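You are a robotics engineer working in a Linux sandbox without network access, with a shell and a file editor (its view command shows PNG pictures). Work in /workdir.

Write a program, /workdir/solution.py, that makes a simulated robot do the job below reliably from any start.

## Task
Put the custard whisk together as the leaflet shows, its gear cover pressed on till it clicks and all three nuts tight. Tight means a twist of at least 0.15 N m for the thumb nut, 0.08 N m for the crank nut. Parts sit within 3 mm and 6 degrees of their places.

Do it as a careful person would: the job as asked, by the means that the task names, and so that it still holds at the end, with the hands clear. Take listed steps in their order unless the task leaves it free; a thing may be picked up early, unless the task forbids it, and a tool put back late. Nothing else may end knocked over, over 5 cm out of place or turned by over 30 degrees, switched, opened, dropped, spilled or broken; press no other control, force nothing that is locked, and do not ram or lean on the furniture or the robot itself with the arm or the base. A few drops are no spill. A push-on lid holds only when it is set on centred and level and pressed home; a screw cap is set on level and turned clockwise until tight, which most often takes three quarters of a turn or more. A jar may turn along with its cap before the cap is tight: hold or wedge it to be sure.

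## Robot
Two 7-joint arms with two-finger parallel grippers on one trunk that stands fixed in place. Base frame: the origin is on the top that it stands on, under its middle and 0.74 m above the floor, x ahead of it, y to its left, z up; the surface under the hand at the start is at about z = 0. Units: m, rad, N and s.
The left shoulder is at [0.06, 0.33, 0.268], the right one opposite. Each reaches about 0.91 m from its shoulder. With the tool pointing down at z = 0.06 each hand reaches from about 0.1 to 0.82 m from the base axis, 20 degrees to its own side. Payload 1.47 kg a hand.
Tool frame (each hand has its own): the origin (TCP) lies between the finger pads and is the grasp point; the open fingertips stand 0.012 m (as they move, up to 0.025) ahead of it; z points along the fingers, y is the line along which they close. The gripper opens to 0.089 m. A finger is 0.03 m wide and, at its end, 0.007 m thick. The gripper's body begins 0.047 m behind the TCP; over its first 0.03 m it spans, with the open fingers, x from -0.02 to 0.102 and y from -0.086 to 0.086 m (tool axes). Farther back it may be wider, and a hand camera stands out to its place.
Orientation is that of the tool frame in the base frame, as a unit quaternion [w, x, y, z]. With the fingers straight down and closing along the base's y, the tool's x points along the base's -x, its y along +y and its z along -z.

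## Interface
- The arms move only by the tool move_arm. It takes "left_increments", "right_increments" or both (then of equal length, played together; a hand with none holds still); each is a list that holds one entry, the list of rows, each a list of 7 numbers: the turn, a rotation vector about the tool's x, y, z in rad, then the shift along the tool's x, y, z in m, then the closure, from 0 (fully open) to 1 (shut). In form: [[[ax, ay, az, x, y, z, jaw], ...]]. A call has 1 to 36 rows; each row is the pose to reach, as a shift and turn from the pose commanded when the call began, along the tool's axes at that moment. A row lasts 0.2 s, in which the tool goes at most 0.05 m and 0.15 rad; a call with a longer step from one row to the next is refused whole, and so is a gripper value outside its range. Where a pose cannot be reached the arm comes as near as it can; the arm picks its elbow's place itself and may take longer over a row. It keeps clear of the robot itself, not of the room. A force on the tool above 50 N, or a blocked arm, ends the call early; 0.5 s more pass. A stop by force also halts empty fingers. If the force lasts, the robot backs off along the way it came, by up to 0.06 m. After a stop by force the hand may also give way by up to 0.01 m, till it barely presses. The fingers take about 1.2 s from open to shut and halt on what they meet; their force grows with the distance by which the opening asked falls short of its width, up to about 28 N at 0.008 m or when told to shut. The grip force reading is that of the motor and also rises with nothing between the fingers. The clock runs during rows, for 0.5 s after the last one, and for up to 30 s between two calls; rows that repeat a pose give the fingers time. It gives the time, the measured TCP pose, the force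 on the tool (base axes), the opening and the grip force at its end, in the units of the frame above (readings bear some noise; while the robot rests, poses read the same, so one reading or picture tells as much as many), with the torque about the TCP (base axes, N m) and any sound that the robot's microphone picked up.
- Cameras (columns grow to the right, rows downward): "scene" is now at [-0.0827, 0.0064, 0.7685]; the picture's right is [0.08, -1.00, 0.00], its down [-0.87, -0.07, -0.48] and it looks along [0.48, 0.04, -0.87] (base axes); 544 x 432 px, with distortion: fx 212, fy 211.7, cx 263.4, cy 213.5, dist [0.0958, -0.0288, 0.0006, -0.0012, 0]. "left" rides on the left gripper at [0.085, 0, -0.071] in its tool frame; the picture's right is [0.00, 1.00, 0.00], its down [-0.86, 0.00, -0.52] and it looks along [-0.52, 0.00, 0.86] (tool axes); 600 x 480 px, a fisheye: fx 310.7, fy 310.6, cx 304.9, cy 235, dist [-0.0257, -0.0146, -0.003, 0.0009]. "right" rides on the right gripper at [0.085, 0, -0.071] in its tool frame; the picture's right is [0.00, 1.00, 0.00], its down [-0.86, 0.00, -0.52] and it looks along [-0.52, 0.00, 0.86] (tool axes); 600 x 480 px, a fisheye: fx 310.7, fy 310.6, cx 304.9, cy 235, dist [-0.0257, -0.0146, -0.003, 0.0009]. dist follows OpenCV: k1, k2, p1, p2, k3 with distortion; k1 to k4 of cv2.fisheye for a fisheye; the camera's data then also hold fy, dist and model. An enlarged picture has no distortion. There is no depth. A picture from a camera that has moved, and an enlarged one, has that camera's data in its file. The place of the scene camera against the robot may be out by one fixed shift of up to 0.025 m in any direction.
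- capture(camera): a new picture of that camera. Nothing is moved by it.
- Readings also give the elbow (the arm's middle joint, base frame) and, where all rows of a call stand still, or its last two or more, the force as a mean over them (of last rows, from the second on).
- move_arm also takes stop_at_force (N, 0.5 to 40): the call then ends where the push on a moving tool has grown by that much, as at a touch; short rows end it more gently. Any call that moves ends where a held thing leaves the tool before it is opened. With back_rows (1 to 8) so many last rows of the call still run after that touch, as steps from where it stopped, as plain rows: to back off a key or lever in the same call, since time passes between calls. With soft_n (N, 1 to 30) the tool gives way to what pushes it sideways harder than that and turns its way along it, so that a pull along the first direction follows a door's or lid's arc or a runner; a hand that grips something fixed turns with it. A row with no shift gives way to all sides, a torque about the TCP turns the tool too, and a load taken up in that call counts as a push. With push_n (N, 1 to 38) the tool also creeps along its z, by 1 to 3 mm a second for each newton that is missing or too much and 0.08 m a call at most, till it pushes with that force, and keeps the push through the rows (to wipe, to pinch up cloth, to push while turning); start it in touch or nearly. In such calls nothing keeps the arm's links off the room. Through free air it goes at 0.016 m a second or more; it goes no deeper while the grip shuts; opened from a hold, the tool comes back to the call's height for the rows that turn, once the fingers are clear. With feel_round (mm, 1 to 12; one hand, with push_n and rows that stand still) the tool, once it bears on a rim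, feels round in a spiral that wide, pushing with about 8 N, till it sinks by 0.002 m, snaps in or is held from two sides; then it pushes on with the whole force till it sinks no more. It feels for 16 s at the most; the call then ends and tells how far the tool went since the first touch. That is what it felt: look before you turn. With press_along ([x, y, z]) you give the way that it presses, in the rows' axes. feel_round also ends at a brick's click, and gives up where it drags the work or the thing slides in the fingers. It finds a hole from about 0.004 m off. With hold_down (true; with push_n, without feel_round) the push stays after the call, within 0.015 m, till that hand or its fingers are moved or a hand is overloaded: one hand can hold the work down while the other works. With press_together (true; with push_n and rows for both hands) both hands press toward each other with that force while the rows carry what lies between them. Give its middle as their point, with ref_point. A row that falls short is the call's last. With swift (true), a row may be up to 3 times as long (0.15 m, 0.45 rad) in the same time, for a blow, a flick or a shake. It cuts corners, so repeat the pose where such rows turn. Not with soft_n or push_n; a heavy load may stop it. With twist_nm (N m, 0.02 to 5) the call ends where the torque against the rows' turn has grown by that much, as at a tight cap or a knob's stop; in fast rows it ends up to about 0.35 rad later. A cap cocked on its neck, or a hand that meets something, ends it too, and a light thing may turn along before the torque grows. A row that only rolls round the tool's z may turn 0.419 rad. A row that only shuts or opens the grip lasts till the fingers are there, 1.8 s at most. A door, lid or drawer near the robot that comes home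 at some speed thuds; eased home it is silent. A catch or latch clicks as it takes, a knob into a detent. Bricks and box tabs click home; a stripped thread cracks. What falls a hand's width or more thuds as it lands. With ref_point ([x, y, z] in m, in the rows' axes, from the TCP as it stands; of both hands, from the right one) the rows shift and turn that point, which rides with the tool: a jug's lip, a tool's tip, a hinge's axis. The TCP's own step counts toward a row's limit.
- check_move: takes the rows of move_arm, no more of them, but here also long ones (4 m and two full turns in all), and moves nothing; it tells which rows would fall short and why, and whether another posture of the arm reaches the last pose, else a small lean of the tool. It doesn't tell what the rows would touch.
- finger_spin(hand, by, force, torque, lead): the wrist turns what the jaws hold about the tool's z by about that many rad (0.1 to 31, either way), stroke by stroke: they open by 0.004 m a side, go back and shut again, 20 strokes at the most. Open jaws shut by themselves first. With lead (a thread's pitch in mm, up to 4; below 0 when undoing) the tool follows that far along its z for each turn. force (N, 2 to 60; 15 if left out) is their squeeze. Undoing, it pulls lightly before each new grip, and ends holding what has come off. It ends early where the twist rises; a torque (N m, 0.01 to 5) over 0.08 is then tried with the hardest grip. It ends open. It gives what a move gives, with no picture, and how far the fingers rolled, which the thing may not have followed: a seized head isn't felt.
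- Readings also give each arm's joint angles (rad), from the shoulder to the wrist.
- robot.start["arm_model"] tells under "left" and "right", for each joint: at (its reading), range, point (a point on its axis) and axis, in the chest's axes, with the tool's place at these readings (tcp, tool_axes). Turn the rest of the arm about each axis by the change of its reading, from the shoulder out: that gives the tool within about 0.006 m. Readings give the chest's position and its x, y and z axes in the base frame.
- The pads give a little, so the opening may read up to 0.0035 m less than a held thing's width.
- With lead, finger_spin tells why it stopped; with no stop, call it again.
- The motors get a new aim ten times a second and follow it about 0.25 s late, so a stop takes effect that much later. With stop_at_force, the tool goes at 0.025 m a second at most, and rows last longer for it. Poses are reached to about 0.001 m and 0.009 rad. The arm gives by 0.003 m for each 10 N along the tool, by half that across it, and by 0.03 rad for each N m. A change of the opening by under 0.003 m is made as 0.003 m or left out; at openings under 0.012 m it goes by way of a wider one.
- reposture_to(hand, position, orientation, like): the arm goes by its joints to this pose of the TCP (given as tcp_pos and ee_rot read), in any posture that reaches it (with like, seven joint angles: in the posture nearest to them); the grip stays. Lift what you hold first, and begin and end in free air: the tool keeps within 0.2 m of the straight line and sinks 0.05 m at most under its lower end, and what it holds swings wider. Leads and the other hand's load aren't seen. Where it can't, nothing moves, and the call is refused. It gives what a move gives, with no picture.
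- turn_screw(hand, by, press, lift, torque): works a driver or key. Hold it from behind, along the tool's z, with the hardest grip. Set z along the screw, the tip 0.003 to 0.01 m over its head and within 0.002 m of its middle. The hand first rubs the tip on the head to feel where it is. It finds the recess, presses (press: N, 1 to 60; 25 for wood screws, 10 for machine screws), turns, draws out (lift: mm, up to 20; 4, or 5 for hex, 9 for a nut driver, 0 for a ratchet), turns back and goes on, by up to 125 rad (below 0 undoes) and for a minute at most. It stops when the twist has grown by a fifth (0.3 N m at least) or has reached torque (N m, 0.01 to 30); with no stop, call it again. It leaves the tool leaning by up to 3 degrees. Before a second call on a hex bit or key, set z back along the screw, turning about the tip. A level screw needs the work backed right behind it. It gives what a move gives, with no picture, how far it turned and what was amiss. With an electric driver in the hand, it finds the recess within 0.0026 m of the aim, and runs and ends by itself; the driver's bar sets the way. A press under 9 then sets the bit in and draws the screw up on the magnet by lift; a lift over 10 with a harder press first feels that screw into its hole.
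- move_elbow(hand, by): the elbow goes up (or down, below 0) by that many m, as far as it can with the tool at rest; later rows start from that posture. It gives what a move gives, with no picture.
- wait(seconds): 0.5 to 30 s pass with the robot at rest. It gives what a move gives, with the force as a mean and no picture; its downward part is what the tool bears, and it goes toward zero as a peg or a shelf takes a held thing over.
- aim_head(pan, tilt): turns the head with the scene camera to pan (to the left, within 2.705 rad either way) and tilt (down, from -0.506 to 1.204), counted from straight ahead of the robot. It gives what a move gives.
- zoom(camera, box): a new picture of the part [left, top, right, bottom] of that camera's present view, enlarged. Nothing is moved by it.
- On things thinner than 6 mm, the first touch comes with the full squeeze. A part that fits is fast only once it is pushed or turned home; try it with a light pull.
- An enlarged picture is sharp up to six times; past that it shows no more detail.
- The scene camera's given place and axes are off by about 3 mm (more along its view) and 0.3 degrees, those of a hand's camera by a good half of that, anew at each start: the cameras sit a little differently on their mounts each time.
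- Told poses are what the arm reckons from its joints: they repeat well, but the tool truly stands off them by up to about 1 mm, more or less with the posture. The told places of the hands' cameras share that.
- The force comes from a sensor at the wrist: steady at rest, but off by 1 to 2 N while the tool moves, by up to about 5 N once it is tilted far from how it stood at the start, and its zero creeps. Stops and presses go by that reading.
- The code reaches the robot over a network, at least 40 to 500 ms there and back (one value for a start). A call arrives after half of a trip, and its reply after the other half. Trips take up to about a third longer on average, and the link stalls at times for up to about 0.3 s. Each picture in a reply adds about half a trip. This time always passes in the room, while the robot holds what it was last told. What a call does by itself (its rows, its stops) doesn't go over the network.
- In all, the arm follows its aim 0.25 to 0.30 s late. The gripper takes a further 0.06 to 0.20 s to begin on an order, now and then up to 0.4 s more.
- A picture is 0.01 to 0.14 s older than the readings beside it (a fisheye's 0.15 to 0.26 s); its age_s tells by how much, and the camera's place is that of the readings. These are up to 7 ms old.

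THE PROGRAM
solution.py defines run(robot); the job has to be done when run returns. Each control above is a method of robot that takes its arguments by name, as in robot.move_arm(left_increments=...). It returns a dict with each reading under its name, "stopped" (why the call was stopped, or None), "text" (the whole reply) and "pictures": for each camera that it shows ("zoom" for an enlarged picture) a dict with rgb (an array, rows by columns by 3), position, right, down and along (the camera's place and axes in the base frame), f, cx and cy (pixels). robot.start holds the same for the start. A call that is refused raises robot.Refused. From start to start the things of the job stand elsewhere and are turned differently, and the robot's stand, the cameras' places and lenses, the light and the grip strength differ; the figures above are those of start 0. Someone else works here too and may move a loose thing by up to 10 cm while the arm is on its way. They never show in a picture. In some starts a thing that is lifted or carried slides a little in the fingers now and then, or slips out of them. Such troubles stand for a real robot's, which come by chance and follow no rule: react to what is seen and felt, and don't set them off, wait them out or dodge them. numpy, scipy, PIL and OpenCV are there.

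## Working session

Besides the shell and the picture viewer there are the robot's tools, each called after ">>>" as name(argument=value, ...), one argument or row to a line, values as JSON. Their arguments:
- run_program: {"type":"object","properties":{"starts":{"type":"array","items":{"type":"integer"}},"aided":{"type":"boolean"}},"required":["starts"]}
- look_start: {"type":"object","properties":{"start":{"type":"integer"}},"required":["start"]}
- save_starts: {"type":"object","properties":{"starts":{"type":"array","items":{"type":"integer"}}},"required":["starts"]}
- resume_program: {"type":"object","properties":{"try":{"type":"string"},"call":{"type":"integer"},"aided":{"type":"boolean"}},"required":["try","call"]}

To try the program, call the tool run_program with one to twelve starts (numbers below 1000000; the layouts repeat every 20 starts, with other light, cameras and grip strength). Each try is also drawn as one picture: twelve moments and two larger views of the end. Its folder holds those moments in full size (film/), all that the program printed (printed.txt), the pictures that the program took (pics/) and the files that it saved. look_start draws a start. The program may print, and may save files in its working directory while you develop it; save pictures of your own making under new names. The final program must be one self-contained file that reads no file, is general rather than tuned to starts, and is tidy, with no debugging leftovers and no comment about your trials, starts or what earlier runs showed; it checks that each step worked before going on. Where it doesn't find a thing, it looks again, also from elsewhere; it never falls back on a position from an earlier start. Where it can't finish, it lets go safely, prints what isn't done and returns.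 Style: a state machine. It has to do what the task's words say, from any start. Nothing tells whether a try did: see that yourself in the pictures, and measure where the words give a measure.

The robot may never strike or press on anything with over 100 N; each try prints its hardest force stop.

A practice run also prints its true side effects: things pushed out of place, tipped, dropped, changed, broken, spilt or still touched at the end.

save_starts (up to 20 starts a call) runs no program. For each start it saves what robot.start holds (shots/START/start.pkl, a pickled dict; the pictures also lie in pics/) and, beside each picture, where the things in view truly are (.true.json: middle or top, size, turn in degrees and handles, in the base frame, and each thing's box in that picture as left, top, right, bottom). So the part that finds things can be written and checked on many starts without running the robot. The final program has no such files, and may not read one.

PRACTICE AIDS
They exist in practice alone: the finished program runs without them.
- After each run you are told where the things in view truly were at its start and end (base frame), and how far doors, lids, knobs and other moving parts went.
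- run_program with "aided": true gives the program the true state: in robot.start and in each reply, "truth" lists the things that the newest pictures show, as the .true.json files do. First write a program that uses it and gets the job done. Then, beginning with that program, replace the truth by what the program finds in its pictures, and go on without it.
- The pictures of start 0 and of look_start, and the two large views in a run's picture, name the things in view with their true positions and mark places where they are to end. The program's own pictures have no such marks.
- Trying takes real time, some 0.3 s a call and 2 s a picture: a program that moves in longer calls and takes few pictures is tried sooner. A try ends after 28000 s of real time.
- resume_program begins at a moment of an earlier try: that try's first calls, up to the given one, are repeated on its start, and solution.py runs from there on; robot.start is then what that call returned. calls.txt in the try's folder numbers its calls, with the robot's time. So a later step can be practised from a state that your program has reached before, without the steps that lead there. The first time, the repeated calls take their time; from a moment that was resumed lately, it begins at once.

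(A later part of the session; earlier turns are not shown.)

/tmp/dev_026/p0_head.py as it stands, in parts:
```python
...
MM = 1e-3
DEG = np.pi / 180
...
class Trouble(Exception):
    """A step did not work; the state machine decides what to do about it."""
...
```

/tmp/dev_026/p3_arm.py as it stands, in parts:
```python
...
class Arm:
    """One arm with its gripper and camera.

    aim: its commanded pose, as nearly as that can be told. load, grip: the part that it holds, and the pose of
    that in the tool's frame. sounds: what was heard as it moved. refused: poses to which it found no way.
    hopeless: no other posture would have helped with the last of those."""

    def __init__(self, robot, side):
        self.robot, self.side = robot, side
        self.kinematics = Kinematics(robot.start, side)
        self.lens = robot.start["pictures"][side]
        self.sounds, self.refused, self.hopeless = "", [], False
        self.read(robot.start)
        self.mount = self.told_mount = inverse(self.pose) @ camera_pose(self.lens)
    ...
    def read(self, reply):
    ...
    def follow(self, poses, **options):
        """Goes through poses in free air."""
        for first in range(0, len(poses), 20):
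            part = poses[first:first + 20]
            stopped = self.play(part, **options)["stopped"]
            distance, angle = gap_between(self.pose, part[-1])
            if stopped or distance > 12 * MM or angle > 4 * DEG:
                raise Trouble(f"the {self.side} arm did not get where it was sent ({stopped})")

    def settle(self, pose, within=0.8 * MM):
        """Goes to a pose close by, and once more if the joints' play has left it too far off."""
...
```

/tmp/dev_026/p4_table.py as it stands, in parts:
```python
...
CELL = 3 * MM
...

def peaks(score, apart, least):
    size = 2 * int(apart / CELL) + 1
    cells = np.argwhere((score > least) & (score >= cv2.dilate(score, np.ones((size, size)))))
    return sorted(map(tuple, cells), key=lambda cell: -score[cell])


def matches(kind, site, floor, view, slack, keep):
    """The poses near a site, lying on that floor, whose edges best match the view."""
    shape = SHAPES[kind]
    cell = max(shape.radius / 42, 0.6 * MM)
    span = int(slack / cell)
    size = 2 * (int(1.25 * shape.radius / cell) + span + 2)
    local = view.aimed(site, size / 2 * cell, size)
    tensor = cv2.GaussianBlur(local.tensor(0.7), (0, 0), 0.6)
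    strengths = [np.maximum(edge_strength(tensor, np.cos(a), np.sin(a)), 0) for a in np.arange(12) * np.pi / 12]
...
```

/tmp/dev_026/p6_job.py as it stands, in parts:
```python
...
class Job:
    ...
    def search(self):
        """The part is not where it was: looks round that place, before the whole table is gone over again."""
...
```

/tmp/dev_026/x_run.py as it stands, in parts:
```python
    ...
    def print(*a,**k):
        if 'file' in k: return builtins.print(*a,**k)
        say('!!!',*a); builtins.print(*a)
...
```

View /workdir/v/a.png

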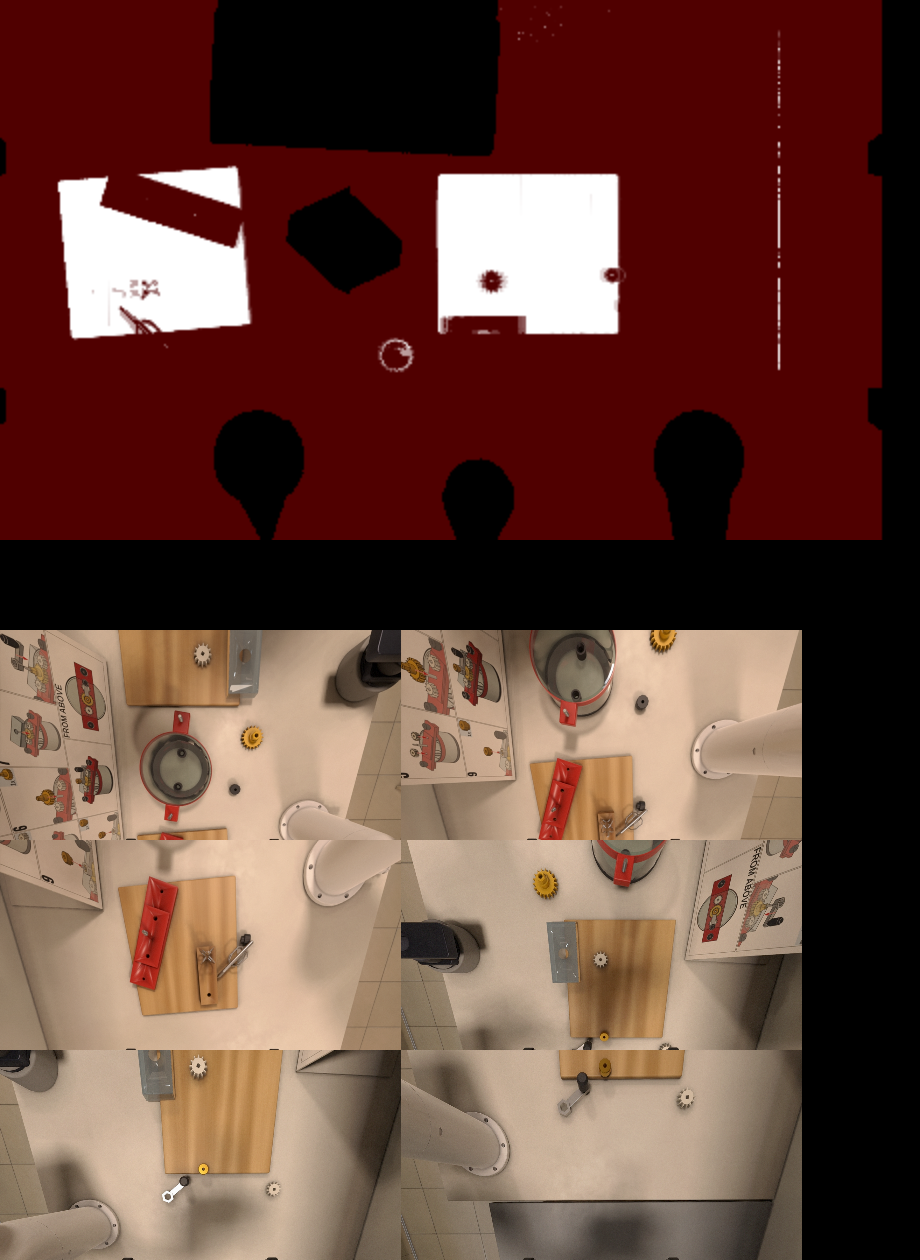

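```bash
cd /workdir; python3 - <<'E'
p='dev/p4_table.py'; s=open(p).read()
old=s[s.index('def peaks('):s.index('def matches(')]
new='''def peaks(score, apart, least):
    """The cells that top all within some distance, the highest first; a faint slope settles ties."""
    score = score + np.linspace(-1e-4, 0, score.size).reshape(score.shape)
    size = 2 * int(apart / CELL) + 1
    cells = np.argwhere((score > least) & (score >= cv2.dilate(score, np.ones((size, size)))))
    return sorted(map(tuple, cells), key=lambda cell: -score[cell])


'''
s=s.replace(old,new); open(p,'w').write(s)
p='dev/p3_arm.py'; s=open(p).read()
old='''            if stopped or distance > 12 * MM or angle > 4 * DEG:
                raise Trouble('''
new='''            if stopped or distance > 12 * MM or angle > 4 * DEG:
                if self.load is None:
                    self.refused.append(poses[-1])
                raise Trouble('''
assert old in s; s=s.replace(old,new)
s=s.replace("refused: poses to which it found no way.\n    hopeless","refused: poses that it failed to get to.\n    hopeless")
open(p,'w').write(s)
E
grep -n -B1 -A2 'failed to get to' dev/p3_arm.py
grep -v -E 'zoom' runs/026_start69/log.txt | cut -c1-200 | sed -n '/== plan beater/,/== plan bridge/p' | grep -v whisk | head -130
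```

```text
92-    aim: its commanded pose, as nearly as that can be told. load, grip: the part that it holds, and the pose of
93:    that in the tool's frame. sounds: what was heard as it moved. refused: poses that it failed to get to.
94-    hopeless: no other posture would have helped with the last of those."""
95-
[ 176] == plan beater call 31
[ 177] plan left fitting True cost 0.26 open 26  pitch -0 [312.9 370.4 107.4] t180.0 y171.8
[ 177] == approach beater call 31
[ 184] #33 L 13  dt3.2 [312.9 370.  148.3] F [ 0.3  0.3 -0.3] M [-0.04  0.03  0.  ] op26.0 q7 -0.00 
[ 187]    pick beater [0.43 0.49] [313.7 370.5  11.1] t0.4 y0.0
[ 187]    moved 1.0 mm 0.0 deg
[ 187] == take beater call 34
[ 189] #35 L 5 {'stop_at_force': 8} dt2.0 [313.4 370.6 130.6] F [0.1 0.2 0. ] M [-0.04  0.01  0.01] op26.0 q7 0.01 
[ 192] #36 L 9 {'stop_at_force': 6} dt2.5 [313.6 370.4 108.2] F [ 0.2  0.5 -0.2] M [-0.07  0.02  0.01] op26.0 q7 0.00 
[ 194] #37 L 1  dt2.1 [313.6 370.5 108.2] F [ 0.   0.4 -0.3] M [-0.03  0.    0.  ] op8.0 q7 -0.00 
[ 196] #38 L 7  dt2.8 [313.5 370.7 153.9] F [ 0.3  0.  -0.7] M [0.01 0.04 0.  ] op8.0 q7 -0.01 
[ 196] == carry beater call 38
[ 204] #40 L 15  dt5.4 [387.1   9.8 212.6] F [ 0.2  0.2 -0.8] M [-0.03  0.03  0.01] op8.0 q7 0.66 
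[ 207]    held beater [0.47] [386.9   9.6 115.4] t0.2 y-16.5
[ 207]    grip change 1 [-0.07 -0.19  0.14] [0.07 0.08 2.66]
[ 207] == align beater call 41
[ 216] #43 L 4 {'stop_at_force': 10} dt6.7 [388.   10.1 133.2] F [ 0.2  0.  -0.7] M [0.   0.03 0.01] op8.0 q7 0.79 
[ 219]    held beater [0.51] [388.1  10.1  36.2] t0.1 y-13.7
[ 219]    grip change 1 [ 0.04  0.1  -0.07] [-0.08  0.1   2.86]
[ 219]    off by 2.30 mm 0.26 deg [-1.45 -0.88 -1.55]
[ 219] == insert beater call 44
[ 222] #45 L 2 {'stop_at_force': 8} dt2.6 [386.9   9.6 128.7] F [ 0.1  0.4 -0.7] M [-0.06  0.02  0.  ] op8.0 q7 0.80 
[ 227] #46 L 16 {'stop_at_force': 7} dt5.2 [387.1   9.1 108.2] F [-0.3  0.7  0.4] M [-0.03  0.04  0.  ] op8.0 q7 0.82 ["stopped in row 14 (left hand): the force on the tool changed by as much as was a
[ 227]    height 0.5 lateral [ 0.55 -0.12]
[ 227] == square_up beater call 46
[ 227] == release beater call 46
[ 228] #47 L 1  dt1.4 [387.1   9.1 108.1] F [ 0.   0.1 -0.2] M [-0.02  0.    0.  ] op16.8 q7 0.82 
[ 230] #48 L 7  dt1.8 [387.    9.7 167.5] F [ 0.   0.3 -0.6] M [-0.05  0.   -0.01] op16.8 q7 0.74 
[ 230] == check beater call 48
[ 233]    seated beater [0.5] [386.9   9.2  10.5] t0.5 y-14.5
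[ 233]    sits [0.7 0.4 2. ] t0.3 y-0.7
[ 233] == choose beater call 49
[ 233] == look beater call 49
[ 238] #51 L 11  dt2.1 [464.  230.3 137.4] F [ 0.2  0.3 -0.4] M [-0.05  0.03  0.02] op88.7 q7 -0.65 
[ 242]    look beater [0.52] [464.4 296.9  27.4] t90.9 y-100.2
[ 242] == plan beater call 52
[ 257] plan left fitting True cost 1.42 open 26  pitch 70 [447.6 203.6  38.7] t159.1 y-100.2
[ 257] == approach beater call 52
[ 269] #54 L 20  dt4.0 [445.  189.1 153.4] F [ 0.2  0.3 -0.5] M [-0.02  0.02  0.  ] op26.0 q7 2.15 
[ 270] #55 L 4  dt1.4 [445.1 189.1  75.6] F [ 0.1  0.1 -0.3] M [-0.01  0.01 -0.01] op26.0 q7 2.31 
[ 274]    pick beater [0.49 0.51] [464.5 297.5  28.3] t91.6 y-100.3
[ 274]    moved 0.7 mm 0.7 deg
[ 274] == take beater call 56
[ 276] #57 L 5 {'stop_at_force': 8} dt1.7 [445.5 196.1  59.1] F [ 0.1  0.2 -0.5] M [-0.01  0.01  0.01] op26.0 q7 2.34 
[ 277] #58 L 9 {'stop_at_force': 6} dt1.8 [447.6 204.2  38. ] F [ 0.3  0.4 -0.4] M [-0.05  0.03  0.  ] op26.0 q7 2.39 
[ 279] #59 L 1  dt1.6 [447.6 204.3  38.1] F [ 0.2  0.6 -0.3] M [-0.03  0.02  0.01] op8.0 q7 2.38 
[ 283] #60 L 7  dt3.6 [447.2 204.7  84. ] F [ 0.2  0.8 -0.9] M [-0.09  0.01  0.  ] op8.0 q7 2.27 
[ 283] == carry beater call 60
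[ 291] #62 L 18  dt5.8 [382.6  97.1 210.6] F [ 0.   0.3 -0.7] M [-0.02  0.    0.  ] op8.0 q7 0.71 
[ 297]    held beater [0.33] [384.5  69.  117.6] t0.6 y-88.7
[ 297]    grip change 12 [-6.65 -0.54 13.78] [-0.04 -0.02 -0.74]
[ 297] == align beater call 63
[ 312] #65 L 20  dt5.3 [369.3  83.1 217.1] F [ 0.3  0.4 -1. ] M [-0.05  0.   -0.04] op8.0 q7 -0.24 
[ 319] #66 L 21  dt6.5 [357.8  71.6 148.6] F [-0.1  0.5 -0.7] M [-0.02 -0.02 -0.07] op8.0 q7 -0.99 
[ 321] #67 L 2  dt2.0 [358.8  71.  126.3] F [ 0.2 -0.8 -1. ] M [-0.05 -0.06 -0.08] op8.0 q7 -0.88 
[ 328]    held beater [0.25] [394.6  93.6  34.7] t1.7 y33.2
[ 328]    grip change 12 [-12.28  -0.48  26.13] [-0.04 -0.01 -2.  ]
[ 329]    off by 15.75 mm 3.64 deg [-12.47  -9.58  -0.77]
[ 338] #70 L 4 {'stop_at_force': 10} dt2.8 [353.1  53.7 125.9] F [ 0.   0.3 -0.9] M [ 0.   -0.05 -0.02] op8.0 q7 -0.93 
[ 345]    held beater [0.33] [390.9  93.1  32.8] t0.6 y45.0
[ 345]    grip change 12 [-14.85  -0.38  38.13] [-0.26 -0.04 -1.87]
[ 345]    off by 12.27 mm 2.07 deg [ -6.45 -10.38   1.08]
[ 351] #73 L 2  dt1.6 [346.9  43.5 127.2] F [-0.1  0.3 -1.2] M [ 0.04 -0.06 -0.03] op8.0 q7 -0.92 
[ 356]    held beater [0.3] [389.4  90.2  31.6] t0.5 y47.6
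[ 356]    grip change 12 [-15.92  -0.21  47.43] [-0.68 -0.03 -1.83]
[ 357]    off by 9.49 mm 0.35 deg [-6.54 -6.59  1.97]
[ 357] !!! beater: it does not stay in line with its seat
[ 357] == recover beater call 74
[ 361] #75 wait {'seconds': 1} []
[ 364] #76 L 7 {'stop_at_force': 20} dt3.0 [346.6  43.4 167.2] F [ 0.1  0.6 -1.2] M [ 0.04 -0.08 -0.06] op8.0 q7 -0.96 
[ 364] == put_down beater call 76
[ 371] #78 L 19  dt5.9 [560.8 454.8 117.3] F [ 0.   0.2 -1.2] M [-0.03  0.01  0.  ] op8.0 q7 -2.20 
[ 376]    held beater [0.27] [560.1 359.1  46. ] t90.1 y90.4
[ 376]    grip change 12 [-19.1    0.85  55.53] [ 0.02  0.03 -0.53]
[ 381] #81 L 2 {'stop_at_force': 10} dt2.0 [561.6 453.5 107.1] F [ 0.   0.2 -1. ] M [-0.03  0.01  0.  ] op8.0 q7 -2.21 
[ 388] #82 L 24 {'stop_at_force': 5} dt7.5 [561.3 454.2  84.4] F [ 0.1  0.3 -0.9] M [-0.04  0.01 -0.01] op8.0 q7 -2.24 
[ 390] #83 L 1  dt1.4 [561.3 454.2  84.4] F [ 0.1  0.4 -0.6] M [-0.09  0.   -0.01] op16.8 q7 -2.24 
[ 392] #84 L 7  dt2.2 [561.3 475.1 140.5] F [ 0.1  0.  -0.9] M [-0.02  0.01  0.  ] op16.8 q7 -2.21 
[ 392] == choose beater call 84
[ 392] == look beater call 84
[ 396] #86 L 7  dt2.3 [550.8 392.9 122.3] F [ 0.   0.3 -0.7] M [-0.01  0.   -0.01] op88.5 q7 -2.03 
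[ 411]    look beater [0.36] [562.1 393.4  14.9] t90.0 y88.6
[ 424] #89 L 20  dt4.4 [536.3 419.6 151.2] F [ 0.   0.3 -0.6] M [-0.04  0.    0.  ] op88.5 q7 -1.05 
[ 426] #90 L 3  dt1.5 [572.1 427.6 124. ] F [ 0.2  0.3 -0.7] M [-0.03  0.04  0.01] op88.5 q7 -1.04 
[ 432]    look beater [0.53] [563.  391.4  17.9] t91.8 y89.7
[ 432] == plan beater call 91
[ 449] plan left fitting True cost 0.26 open 26  pitch -60 [563.3 483.4  30.6] t148.2 y-90.1
[ 449] == approach beater call 91
[ 460] #93 L 20  dt4.6 [563.8 497.5 153.2] F [ 0.   0.1 -0.4] M [-0.04  0.01 -0.01] op26.0 q7 0.60 
[ 462] #94 L 6  dt2.2 [563.  504.1  64.8] F [ 0.1  0.5 -0.4] M [-0.08  0.02 -0.01] op26.0 q7 0.71 
[ 465]    pick beater [0.46 0.31] [562.8 394.3  17.4] t91.8 y89.6
[ 465]    moved 3.4 mm 0.1 deg
[ 465] == take beater call 95
[ 467] #96 L 5 {'stop_at_force': 8} dt2.1 [563.  498.4  49.5] F [ 0.1  0.3 -0.6] M [-0.07  0.01  0.  ] op26.0 q7 0.70 
[ 469] #97 L 9 {'stop_at_force': 6} dt2.3 [562.7 486.6  31.1] F [ 0.   0.4 -0.7] M [-0.08  0.01  0.01] op26.0 q7 0.69 
[ 472] #98 L 1  dt3.1 [562.7 486.8  31. ] F [-0.1  0.  -0.4] M [-0.08  0.   -0.01] op8.0 q7 0.68 
[ 476] #99 L 7  dt4.0 [563.1 486.8  76.3] F [ 0.2  0.4 -1. ] M [-0.09  0.02  0.  ] op8.0 q7 0.73 
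[ 476] == carry beater call 99
[ 486] #101 L 19  dt5.9 [368.3  74.6 210.3] F [ 0.2  0.2 -1.3] M [ 0.04 -0.07 -0.01] op8.0 q7 1.73 
[ 491]    held beater [0.32] [382.5  85.1 115.7] t0.9 y33.0
[ 491]    grip change 12 [-2.15 -1.22  1.76] [1.06 0.09 0.19]
[ 492] == align beater call 102
[ 503] #104 L 4 {'stop_at_force': 10} dt7.2 [370.2  75.6 129.5] F [ 0.4  0.3 -1. ] M [ 0.02 -0.02 -0.01] op8.0 q7 1.87 
[ 506]    held beater [0.33] [381.   82.7  42.8] t0.5 y32.3
[ 506]    grip change 1 [ 2.77 -1.78 -5.8 ] [ 1.71 -0.54  0.18]
[ 510]    off by 7.53 mm 1.38 deg [ 1.52  1.49 -7.22]
[ 514] #108 L 2 {'stop_at_force': 10} dt1.4 [371.7  77.5 122.4] F [ 0.3  0.  -1.3] M [ 0.06 -0.07  0.01] op8.0 q7 1.92 
[ 517]    held beater [0.35] [380.7  82.9  43.7] t0.2 y31.2
[ 517]    grip change 12 [  7.86  -1.68 -12.64] [ 1.63 -0.84  0.17]
[ 521]    off by 8.49 mm 0.51 deg [ 2.54  1.3  -7.99]
[ 525] #112 L 2 {'stop_at_force': 10} dt1.9 [373.4  76.7 120.4] F [ 0.4  0.  -0.5] M [ 0.04 -0.04  0.02] op8.0 q7 2.03 ["stopped in row 2 (left hand): the force on the tool changed by as much as was a
[ 525] !!! beater: the left arm did not get where it was sent (stopped in row 2 (left hand): the force on the tool changed by as much as was asked; the commanded pose now lies on the row's line, as fa
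[ 525] == recover beater call 112
[ 527] #113 wait {'seconds': 1} []
[ 530] #114 L 7 {'stop_at_force': 20} dt3.1 [373.   76.9 160.5] F [ 0.4  0.4 -1.6] M [ 0.05 -0.12 -0.02] op8.0 q7 1.95 
[ 530] == put_down beater call 114
[ 535] #116 L 20  dt4.7 [524.7 358.8 203.7] F [ 0.3  0.5 -1.2] M [-0.08  0.01 -0.03] op8.0 q7 -1.36 
[ 538] #117 L 8  dt3.0 [558.7 420.3 118.4] F [ 0.3  0.1 -1.1] M [-0.05  0.02 -0.03] op8.0 q7 -1.79 
[ 545]    held beater [0.32] [559.8 405.9  30.6] t0.6 y-88.1
[ 545]    grip change 12 [ 2.03 -0.49 -4.57] [ 1.99 -0.45 -0.85]
[ 549] #120 L 2 {'stop_at_force': 10} dt1.4 [560.  424.3 108.2] F [ 0.2  0.  -1.1] M [-0.06  0.02  0.  ] op8.0 q7 -1.80 
[ 555] #121 L 24 {'stop_at_force': 5} dt6.2 [559.7 424.6  93. ] F [ 0.3 -0.1  0. ] M [-0.08  0.03 -0.03] op8.0 q7 -1.82 ["stopped in row 20 (left hand): the force on the tool changed by as much as was
[ 556] #122 L 1  dt1.1 [559.7 424.6  92.9] F [ 0.1 -0.1 -0.4] M [-0.02  0.01  0.01] op16.8 q7 -1.82 
[ 559] #123 L 7  dt2.3 [559.7 476.8 122.7] F [ 0.1 -0.1 -0.7] M [-0.06  0.01  0.  ] op16.8 q7 -1.83 
[ 559] == choose beater call 123
[ 559] == look beater call 123
[ 563] #125 L 14  dt3.0 [551.  394.1 164.8] F [ 0.1 -0.1 -0.9] M [0.04 0.   0.  ] op88.7 q7 -1.64 
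[ 567]    look beater [0.05] [580.1 382.3   0.1] t21.4 y-131.5
[ 567] == search beater call 126
[ 567] !!! beater: the beater is not where it was
```

```bash
cd /workdir; cat tools/sf.py; ls runs/026_start69/fits | grep held_beater; python3 tools/sf.py 026_start69 4 480 '0[23]*held_beater*' '04*held_beater*'
```

```text
# sf.py run cols size pattern...  montage of fit overlays
import sys,glob,cv2,numpy as np
run,cols,N=sys.argv[1],int(sys.argv[2]),int(sys.argv[3]); fs=[]
for p in sys.argv[4:]: fs+=sorted(glob.glob(f'/workdir/runs/{run}/fits/*{p}*'))
M=np.zeros(((len(fs)+cols-1)//cols*N,cols*N,3),np.uint8)
for k,f in enumerate(fs):
    im=cv2.imread(f); s=N/max(im.shape[:2]); im=cv2.resize(im,None,fx=s,fy=s,interpolation=cv2.INTER_AREA)[:N,:N]
    M[k//cols*N:k//cols*N+im.shape[0],k%cols*N:k%cols*N+im.shape[1]]=im
cv2.imwrite('/workdir/v/a.png',M)
018_held_beater.jpg
019_held_beater.jpg
023_held_beater.jpg
024_held_beater.jpg
025_held_beater.jpg
026_held_beater.jpg
027_held_beater.jpg
031_held_beater.jpg
032_held_beater.jpg
034_held_beater.jpg
036_held_beater.jpg
041_held_beater.jpg
044_held_beater.jpg
045_held_beater.jpg
```

View /workdir/v/a.png

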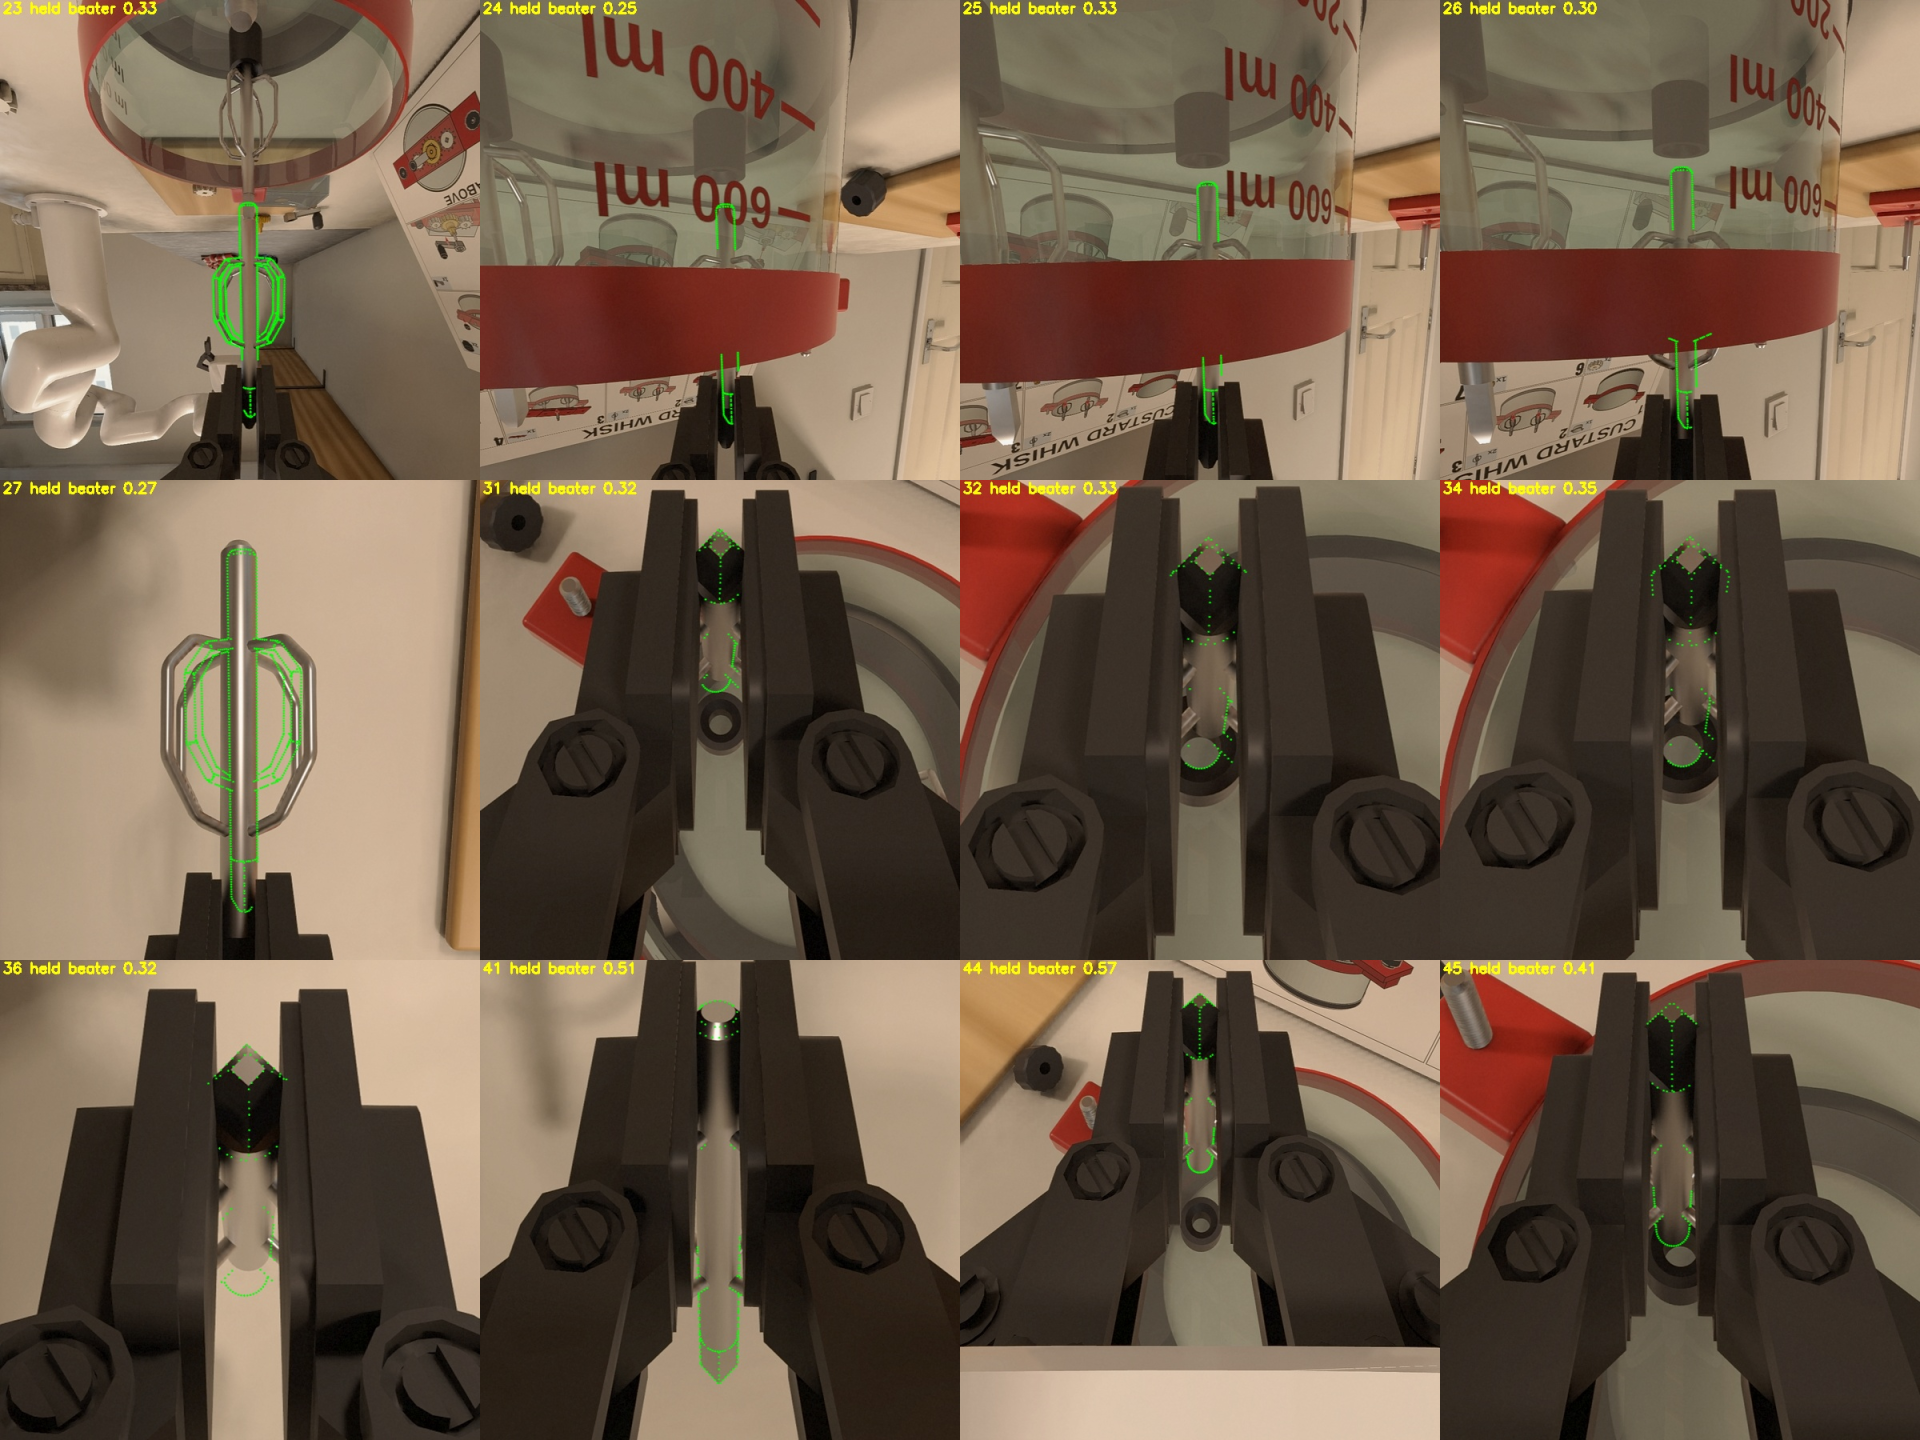

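```bash
cd /workdir; python3 - <<'E'
import glob,re
for f in sorted(glob.glob('runs/0[12][0-9]_start*/log.txt')):
    if f<'runs/018': continue
    L=open(f).read().split('\n'); out=None
    for l in L:
        if 'plan ' in l and 'fitting' in l: pitch=re.search(r'pitch (\S+)',l); pitch=pitch and pitch.group(1)
        if '== carry beater' in l and out is None: out='%s p%s:'%(f[5:16],pitch)
        if out is None: continue
        m=re.search(r'held beater \[(.*?)\]',l)
        if m: sc=m.group(1)
        m=re.search(r'grip change (\d+) \[(.*?)\] \[(.*?)\]',l)
        if m: out+=' | %s %s r%s'%(sc,','.join('%.0f'%float(v) for v in m.group(2).split()),','.join('%.0f'%float(v) for v in m.group(3).split()))
        m=re.search(r'height (\S+) lateral \[(.*?)\]',l)
        if m: out+=' H%s'%m.group(1)
        if '!!!' in l: out+=' !!'+l.split(':',1)[1][:25]
        if re.search('== (check|put_down|search)',l): print(out); out=None
E
```

```text
019_start26 p-70: | 0.39 1,1,-1 r0,0,-1 | 0.43 -0,0,-0 r2,-0,-1 H-2.0
019_start26 p-60: | 0.49 0,0,-1 r1,0,-0 | 0.53 1,-0,-1 r0,0,-0 H2.1
020_start43 p-0: | 0.52 0,0,0 r-0,0,0 | 0.55 0,0,0 r-0,0,0 H0.1
020_start43 p-60: | 0.52 2,-0,-0 r-1,0,0 | 0.74 2,0,-1 r0,0,-0 H0.5
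020_start47 p-70: | 0.47 1,0,1 r1,0,-0 | 0.38 1,-0,2 r1,1,-0 H0.5
020_start47 p-60: | 0.5 1,-0,-1 r-1,-0,1 | 0.58 2,-0,-2 r-0,-0,0 H1.8
020_start50 p10: | 0.48 -0,0,1 r1,-0,4 | 0.43 -0,0,1 r0,-0,4 H-0.8
020_start50 p-60: | 0.4 -1,-0,0 r-0,-0,-0 | 0.5 1,0,-1 r1,0,-1 H0.5
020_start51 p-0: | 0.49 1,-0,-1 r-0,-0,1 | 0.38 0,-0,-0 r-0,0,0 H-0.7
020_start51 p60: | 0.47 0,-0,0 r-0,-0,-0 | 0.32 -0,0,0 r-0,0,-0 H-0.6
020_start52 p-0: | 0.39 0,-0,0 r0,-0,-0 | 0.39 1,-0,-0 r0,-0,-1 H0.5
020_start52 p-70: | 0.45 0,0,0 r-1,0,0 | 0.33 2,1,-1 r1,0,-1 H2.4
020_start53 p20: | 0.45 1,-0,0 r0,0,0 | 0.41 1,-0,0 r0,0,-0 H-1.1
020_start53 p60: | 0.43 0,-4,0 r-2,-0,-4 | 0.36 -2,-3,2 r-3,-0,-4 | 0.38 -2,-3,3 r-3,-0,-4 H-0.0
020_start54 p-0: | 0.43 0,-0,1 r0,0,0 | 0.41 1,-0,0 r0,0,-1 H0.1
020_start54 p70: | 0.46 -1,-0,1 r0,0,0 | 0.32 -0,-0,-2 r1,-0,0 H0.4
020_start55 p20: | 0.44 0,-0,0 r0,-0,-0 | 0.48 0,-0,0 r-0,-0,-0 H-1.5
020_start55 p10: | 0.55 1,0,-1 r-0,-0,-0 | 0.5 1,-0,-1 r-0,-0,0 H-0.7
021_start44 p10: | 0.53 0,0,0 r-0,-0,-0 | 0.45 0,0,0 r-0,-0,-0 H-1.0
021_start44 p-70: | 0.44 1,0,-0 r1,0,-0 | 0.44 0,0,0 r2,0,-1 | 0.42 0,0,0 r2,0,-1 H-0.7
021_start49 p-0: | 0.44 -0,-0,0 r0,-0,1 | 0.43 -0,-0,1 r0,0,1 H-1.4
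021_start49 p60: | 0.42 -0,-0,0 r-3,-0,-2 | 0.28 -1,0,1 r-3,-0,-1 H-0.7
021_start56 p60: | 0.42 1,0,-1 r0,-0,0 | 0.42 -0,-0,-0 r0,-0,0 H-0.0
021_start56 p60: | 0.39 0,-0,0 r-0,-0,-0 | 0.36 -1,-0,1 r-1,-0,-0 H-0.1
021_start58 p-0: | 0.45 2,-0,-1 r0,0,-0 | 0.48 2,0,-1 r-0,0,0 H-0.6
021_start58 p40: | 0.52 -1,-0,-0 r3,-0,4 | 0.43 -1,-0,-0 r3,-0,4 H-0.7
021_start59 p70: | 0.37 -0,-0,1 r-2,0,-1 | 0.27 0,0,1 r-3,-0,-1 | 0.37 -0,-0,3 r-3,-0,-1 H-0.6
021_start59 p50: | 0.5 4,0,5 r3,-0,3 | 0.34 4,-0,3 r2,0,2 H-1.3
021_start67 p-70: | 0.5 1,0,1 r1,0,-0 | 0.48 2,-0,0 r1,0,-0 H1.6
021_start67 p-60: | 0.33 3,1,-3 r-1,1,0 | 0.4 5,1,-6 r-3,0,1 | 0.38 6,2,-8 r-3,0,1 !! the left arm did not get
021_start67 p-0: | 0.51 1,0,-0 r-0,-0,-1 | 0.43 0,0,-0 r-0,-0,-1 H-1.0
021_start73 p20: | 0.47 -0,-0,1 r0,-0,0 | 0.42 -0,-0,1 r0,-0,0 H-1.0
021_start73 p-60: | 0.36 2,0,1 r1,1,-0 | 0.58 3,-0,-0 r0,1,-0 H0.6
021_start74 p-0: | 0.56 -0,0,1 r-0,-0,0 | 0.45 -0,0,0 r-0,-0,-0 H0.1
021_start74 p60: | 0.54 0,-0,1 r0,0,0 | 0.4 -1,-0,1 r1,-0,0 H-0.2
022_start59 p-70: | 0.52 0,-0,-1 r1,-0,-0 | 0.47 -0,-0,-1 r1,-0,-0 H18.1 H1.5
025_start60 p10: | 0.43 -1,-0,-0 r-0,0,-0 | 0.41 -0,0,-0 r-0,0,-0 H-0.1
025_start60 p-50: | 0.67 1,0,-1 r-0,0,0 | 0.62 0,-0,-1 r-0,-0,0 H0.5
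025_start61 p20: | 0.64 -0,-1,-0 r1,-0,0 | 0.45 -1,-0,0 r0,-0,0 H-1.2
025_start61 p20: | 0.44 0,0,1 r-0,0,0 | 0.47 1,0,0 r-0,-0,-0 H-1.4
025_start62 p20: | 0.45 -0,-0,1 r0,-0,-0 | 0.49 0,-0,-1 r-0,-0,-1 H0.3
025_start62 p10: | 0.54 -0,-0,0 r-0,-0,-0 | 0.49 -0,-0,0 r-0,0,-0 H-1.2
025_start65 p-60: | 0.51 0,-0,-0 r0,0,-0 | 0.6 1,-0,-1 r0,0,-0 H2.9
025_start65 p50: | 0.49 -3,-0,3 r2,-0,1 | 0.44 -2,-0,3 r2,-0,1 H-0.6
025_start68 p-60: | 0.28 -1,-0,0 r-1,0,1 | 0.47 4,-0,-5 r-1,0,1 | 0.42 6,-1,-7 r-2,0,1 | 0.39 7,-1,-10 r-1,-0,1 !! it does not stay in line
025_start68 p-60: | 0.39 1,1,-1 r-1,0,0 | 0.42 1,1,-1 r-2,0,0 H0.6
025_start68 p60: | 0.38 -0,-0,-0 r-2,-0,-1 | 0.28 -1,1,1 r-2,-0,-1 H0.1
025_start77 p-0: | 0.52 0,1,0 r-0,-0,-0 | 0.51 0,0,-0 r-0,-0,-0 H-0.8
025_start77 p40: | 0.62 -0,-0,-0 r-0,0,-0 | 0.45 0,0,-0 r-0,0,-0 H-0.5
025_start79 p-60: | 0.54 2,0,-1 r1,-0,-1 | 0.44 2,1,-4 r0,-1,-1 | 0.5 2,0,-2 r0,-0,-0 H0.7
025_start79 p-70: | 0.36 1,0,-2 r0,-0,-0 | 0.35 2,2,-4 r1,-1,-1 H3.2
025_start87 p-70: | 0.5 1,0,1 r1,1,-0 | 0.46 2,-0,0 r0,1,0 H0.8
025_start87 p-60: | 0.47 2,-0,-0 r-1,0,1 | 0.6 2,0,-1 r-0,1,0 H1.6
026_start63 p-0: | 0.4 0,-0,0 r0,0,1 | 0.42 0,-0,-0 r0,0,1 H-0.9
026_start63 p60: | 0.44 0,0,-0 r-0,-0,1 | 0.39 -0,0,0 r-0,-0,0 H-0.4
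026_start64 p10: | 0.61 -0,0,-0 r-0,-0,-0 | 0.5 0,0,-0 r-0,0,-0 H-0.8
026_start64 p-50: | 0.36 3,-2,1 r0,0,2 | 0.68 2,0,3 r-0,0,0 | 0.69 1,0,3 r-0,0,0 H0.1
026_start66 p-70: | 0.41 0,0,-0 r0,-0,-0 | 0.43 1,0,-1 r-0,0,-0 | 0.46 1,0,-1 r1,0,-1 H1.0
026_start66 p-60: | 0.41 -0,0,1 r0,-0,0 | 0.49 0,0,0 r2,-0,-1 H-0.1
026_start69 p-0: | 0.47 -0,-0,0 r0,0,3 | 0.51 0,0,-0 r-0,0,3 H0.5
026_start69 p70: | 0.33 -7,-1,14 r-0,-0,-1 | 0.25 -12,-0,26 r-0,-0,-2 | 0.33 -15,-0,38 r-0,-0,-2 | 0.3 -16,-0,47 r-1,-0,-2 !! it does not stay in line
026_start69 p-60: | 0.32 -2,-1,2 r1,0,0 | 0.33 3,-2,-6 r2,-1,0 | 0.35 8,-2,-13 r2,-1,0 !! the left arm did not get
026_start69 p-70: | 0.57 1,-0,-1 r-0,0,0 | 0.41 1,0,-1 r0,0,-0 H0.7
026_start72 p-0: | 0.44 0,0,-0 r-0,-0,-0 | 0.37 0,0,-0 r-0,-0,-0 H-0.4
026_start85 p-60: | 0.5 2,0,0 r1,1,-1 | 0.6 3,0,-1 r1,1,-1 | 0.56 3,0,-1 r1,1,-1 H2.6
026_start85 p50: | 0.58 -0,-0,-0 r-0,-0,-1 | 0.46 -0,-0,-1 r-1,-0,-1 H-0.3
026_start93 p20: | 0.45 -0,-0,0 r0,-0,0 | 0.43 -0,0,-0 r-0,0,0 H-0.7
026_start93 p-60: | 0.38 1,-0,-1 r-0,-0,0 | 0.56 1,0,-1 r0,-0,-0 H1.6
026_start94 p-0: | 0.52 1,-0,-1 r-0,0,-1 | 0.51 1,0,-1 r-0,0,-0 H0.3
026_start94 p60: | 0.44 -2,0,2 r2,-0,2 | 0.34 -2,0,3 r3,-0,2 H-0.2
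```

```bash
cd /workdir; sed -n '/^@dataclass/,$p' dev/p2_vision.py | sed -n '/^def visible_edges/,/^def table_colour/p'; grep -n -A22 '^def beater' dev/p1b_parts.py; grep -n -A12 'def tip_reach' dev/*.py; grep -n -A16 '^KINDS' dev/p1b_parts.py
```

```text
def visible_edges(shape, pose, view, most, least=0.3):
    index, weight = shape.seen_from(apply(inverse(pose), view.eye), most)
    free = view.sees(apply(pose, shape.points[index]))
    length = max(weight[free].sum(), least * weight.sum(), 1e-9)
    return index[free], weight[free] / length, length


def edge_normals(view, points, tangents):
    pixels, depth = view.project(points)
    along = unit(view.project(points + 0.1 * MM * tangents)[0] - pixels)
    return pixels, along[:, ::-1] * [1, -1], depth


def fit_edges(shape, pose, views, reach, loose, axes=np.eye(3), play=0.01 * MM, most=600, least=0.3):
    """Moves the shape until its edges lie on those in the views.

    reach: how far off the first pose may be. loose: the spread allowed round it, as shift and turn (one value
    or three, along the given axes). play: how far each view's camera may stand off its told place.
    most: the number of edge points to try. least: the share of the edges that must be in sight for a full score.
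    """
    first, count = pose, 6 + 2 * len(views)
    spread = np.r_[np.ones(3) * loose[0], np.ones(3) * loose[1]]
    prior = np.zeros((count, count))
    prior[:6, :6] = np.kron(np.eye(2), axes) @ np.diag(spread ** -2) @ np.kron(np.eye(2), axes).T
    prior[6:, 6:] = np.eye(count - 6) * play ** -2
    slips, scores = np.zeros((len(views), 2)), np.zeros(len(views))
    for stage, share in enumerate((1, 1, 0.7, 0.5, 0.35, 0.25, 0.15, 0.1, 0, 0)):
        if stage % 3 == 0:
            seen = [visible_edges(shape, pose, view, most, least) for view in views]
        pivot = apply(pose, shape.middle)
        terms = []
        for k, (view, (index, weight, _)) in enumerate(zip(views, seen)):
            if len(index) < 5:
                scores[k] = 0.0
                continue
            points = apply(pose, shape.points[index])
            pixels, normals, depth = edge_normals(view, points, shape.tangents[index] @ pose[:3, :3].T)
            scale = view.focal / depth
            window = max(share * reach * scale.mean(), 2.2, 0.25 * MM * scale.mean())
            offset, clear = match_edges(view, pixels + slips[k] * scale.mean(), normals, window)
            scores[k] = float(weight @ (clear * np.exp(-(offset / window / 0.55) ** 2)))
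            slope = (pixels - view.centre) / view.focal
            push = np.c_[normals, -(normals * slope).sum(1)] @ view.camera[:3, :3].T
            jacobian = np.zeros((len(index), count))
            jacobian[:, :6] = np.c_[push, np.cross(points - pivot, push)]
            jacobian[:, 6 + 2 * k:8 + 2 * k] = normals
            terms.append((jacobian, offset / scale, weight * clear, 0.35 * window / scale.mean()))
        state = np.r_[pivot - apply(first, shape.middle), rotvec_of(pose @ first.T), slips.ravel()]
        step = np.zeros(count)
        for _ in range(4):
            hessian, gradient = prior.copy(), -prior @ state
            for jacobian, offset, weight, noise in terms:
                weight = 60 * weight / (noise ** 2 + (offset - jacobian @ step) ** 2)
                hessian += jacobian.T @ (jacobian * weight[:, None])
                gradient += jacobian.T @ (offset * weight)
            step = np.linalg.solve(hessian, gradient)
        pose = shift(pivot + step[:3]) @ turn(step[3:6]) @ shift(-pivot) @ pose
        slips += step[6:].reshape(-1, 2)
    return Fit(pose, scores, np.array([length for _, _, length in seen]), slips)


def stitched(left, right):
    """One wide picture from two enlarged ones that were taken from the same place."""
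    spans = [(np.array([[0, 0], view.rgb.shape[1::-1]]) - view.centre) * left.focal / view.focal for view in (left, right)]
    low = np.array([spans[0][0, 0], max(span[0, 1] for span in spans)])
    size = (np.array([spans[1][1, 0], min(span[1, 1] for span in spans)]) - low - 1).astype(int)
    halves = []
    for view in (left, right):
        scale = left.focal / view.focal
        halves.append(cv2.warpAffine(view.rgb, np.c_[np.eye(2) * scale, -low - view.centre * scale], tuple(size)))
    first, last = int(spans[1][0, 0] - low[0]) + 3, int(spans[0][1, 0] - low[0]) - 3
    gain = np.sqrt(halves[1][:, first:last].mean((0, 1)) / halves[0][:, first:last].mean((0, 1)))
    share = np.clip((np.arange(size[0]) - first) / (last - first), 0, 1)[None, :, None]
    rgb = np.clip(halves[0] * gain * (1 - share) + halves[1] / gain * share, 0, 255).astype(np.uint8)
    return View(rgb, left.camera, left.focal, -low, left.blockers, left.white)


def table_colour(views):
64:def beater_shape():
65-    loop = [(3, 24), (13, 25.3), (19.5, 32.3), (19.5, 50), (13, 60), (3, 64)]
66-    wires = [wire(*[heading(angle) * radius + EZ * z for radius, z in ends], 1.25)
67-             for angle in np.radians([45, 135, 225, 315]) for ends in zip(loop, loop[1:])]
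68-    return Shape([lathe([(3, 0), (3.95, 1.2), (3.95, 85.5)], 24), SQUARE_TIP, *wires])
69-
70-
71-def bridge_shape():
72-    holes = [(circle(radius, z, at=(side * x, 0)), EZ)
73-             for radius, x, z in ((3.2, STUD_X, 10), (4.17, SOCKET_X, 14)) for side in (1, -1)]
74-    return Shape([block(-105, 105, -29, 29, 0, 10), block(-55.3, 55.3, -26, 26, 10, 14),
75-                  lathe([(4, 14), (4, 48.3)], 24), lathe([(3, 48.3), (3, 60.8), (2, 62.3)], 24)], holes)
76-
77-
78-def jar_shape():
79-    lofts, rims = [], [(circle(68.7, LUG_TOP, 72), EZ)]
80-    for side in (1, -1):
81-        lofts += [block(*sorted((side * 68, side * 101.8)), -13.75, 13.75, 66.5, LUG_TOP),
82-                  lathe([(3, LUG_TOP), (3, 103.5), (2, 105)], 24, (side * STUD_X, 0)),
83-                  lathe([(9.9, SOCKET_FLOOR), (9.9, SOCKET_TOP)], at=(side * SOCKET_X, 0))]
84-        rims.append((circle(7.4, SOCKET_TOP, at=(side * SOCKET_X, 0)), EZ))
85-    ring = [[apply(spin(k * np.pi / 10), loop) for loop in block(65, 68.4, -10.8, 10.8, 65, LUG_TOP - 0.5)]
86-            for k in range(20)]
dev/p1b_parts.py:8:def tip_reach(opening):
dev/p1b_parts.py-9-    """How far the fingertips stand ahead of the TCP; they swing forward on their links as they shut."""
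dev/p1b_parts.py-10-    return np.sqrt((55 * MM) ** 2 - (opening / 2 - 9 * MM) ** 2) - 30.7 * MM
dev/p1b_parts.py-11-
dev/p1b_parts.py-12-
dev/p1b_parts.py-13-@lru_cache(None)
dev/p1b_parts.py-14-def hand_boxes(opening):
dev/p1b_parts.py-15-    """The hand at an opening (mm) as boxes in the tool's frame: x0, x1, y0, y1, z0, z1 in mm."""
dev/p1b_parts.py-16-    y, z = opening / 2, tip_reach(opening * MM) / MM
dev/p1b_parts.py-17-    finger = [(-15, 15, y, y + 8.5, z - 14, z), (-15, 15, y, y + 13, z - 38, z - 14),
dev/p1b_parts.py-18-              (-17, 17, y + 2, y + 24, z - 51, z - 38), (-20, 20, y + 4, y + 36, z - 75, z - 51)]
dev/p1b_parts.py-19-    other = [(x0, x1, -y1, -y0, z0, z1) for x0, x1, y0, y1, z0, z1 in finger]
dev/p1b_parts.py-20-    body = [(-21, 21, -62, 62, -77, -47), (-40, 40, -66, 66, -150, -77), (40, 104, -46, 46, -150, -52),
156:KINDS = {
157-    "bridge": Kind(1, "red", 40 * MM, 60 * MM, rests(72, np.eye(4), period=180), 0.5),
158-    "large gear": Kind(1, "yellow", 12 * MM, 10 * MM, leaning((0, 14, 28, 45, 120), (0, 6.7, 13.3), 16)),
159-    "cover": Kind(1, "blue", 22 * MM, 30 * MM, rests(45, np.eye(4), period=180), 0.4),
160-    "crank": Kind(1, "dark", 7 * MM, 40 * MM, rests(45, np.eye(4), ON_EDGE, ON_EDGE.T, turn(EY * 153 * DEG))),
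161-    "crank nut": Kind(1, "yellow", 7 * MM, 9 * MM, NUT_RESTS),
162-    "thumb nut": Kind(2, "dark", 7 * MM, 9 * MM, NUT_RESTS),
163-    "beater": Kind(2, "busy", 12 * MM, 25 * MM, leaning((0,), (0, 22, 45, 67)) + leaning((12, 25, 45), (0,), 8)
164-                   + leaning((70, 92, 114), (0, 45), 6)),
165-    "small gear": Kind(2, "busy", 9 * MM, 12 * MM, leaning((0, 15, 30, 45, 90), (0, 7.5, 15, 22.5), 16)),
166-}
167-KEYS = {
168-    "beater": Shape([SQUARE_TIP], spacing=0.2),
169-    "small gear": Shape([], [(circle(4.3, 12, 4), EZ)], [lathe([(12, 0), (12, 12)])], spacing=0.2),
170-    "large gear": Shape([HEX_HEAD], hidden=[lathe([(4, 35), (4, 44)])], spacing=0.3),
171-}
172-
```

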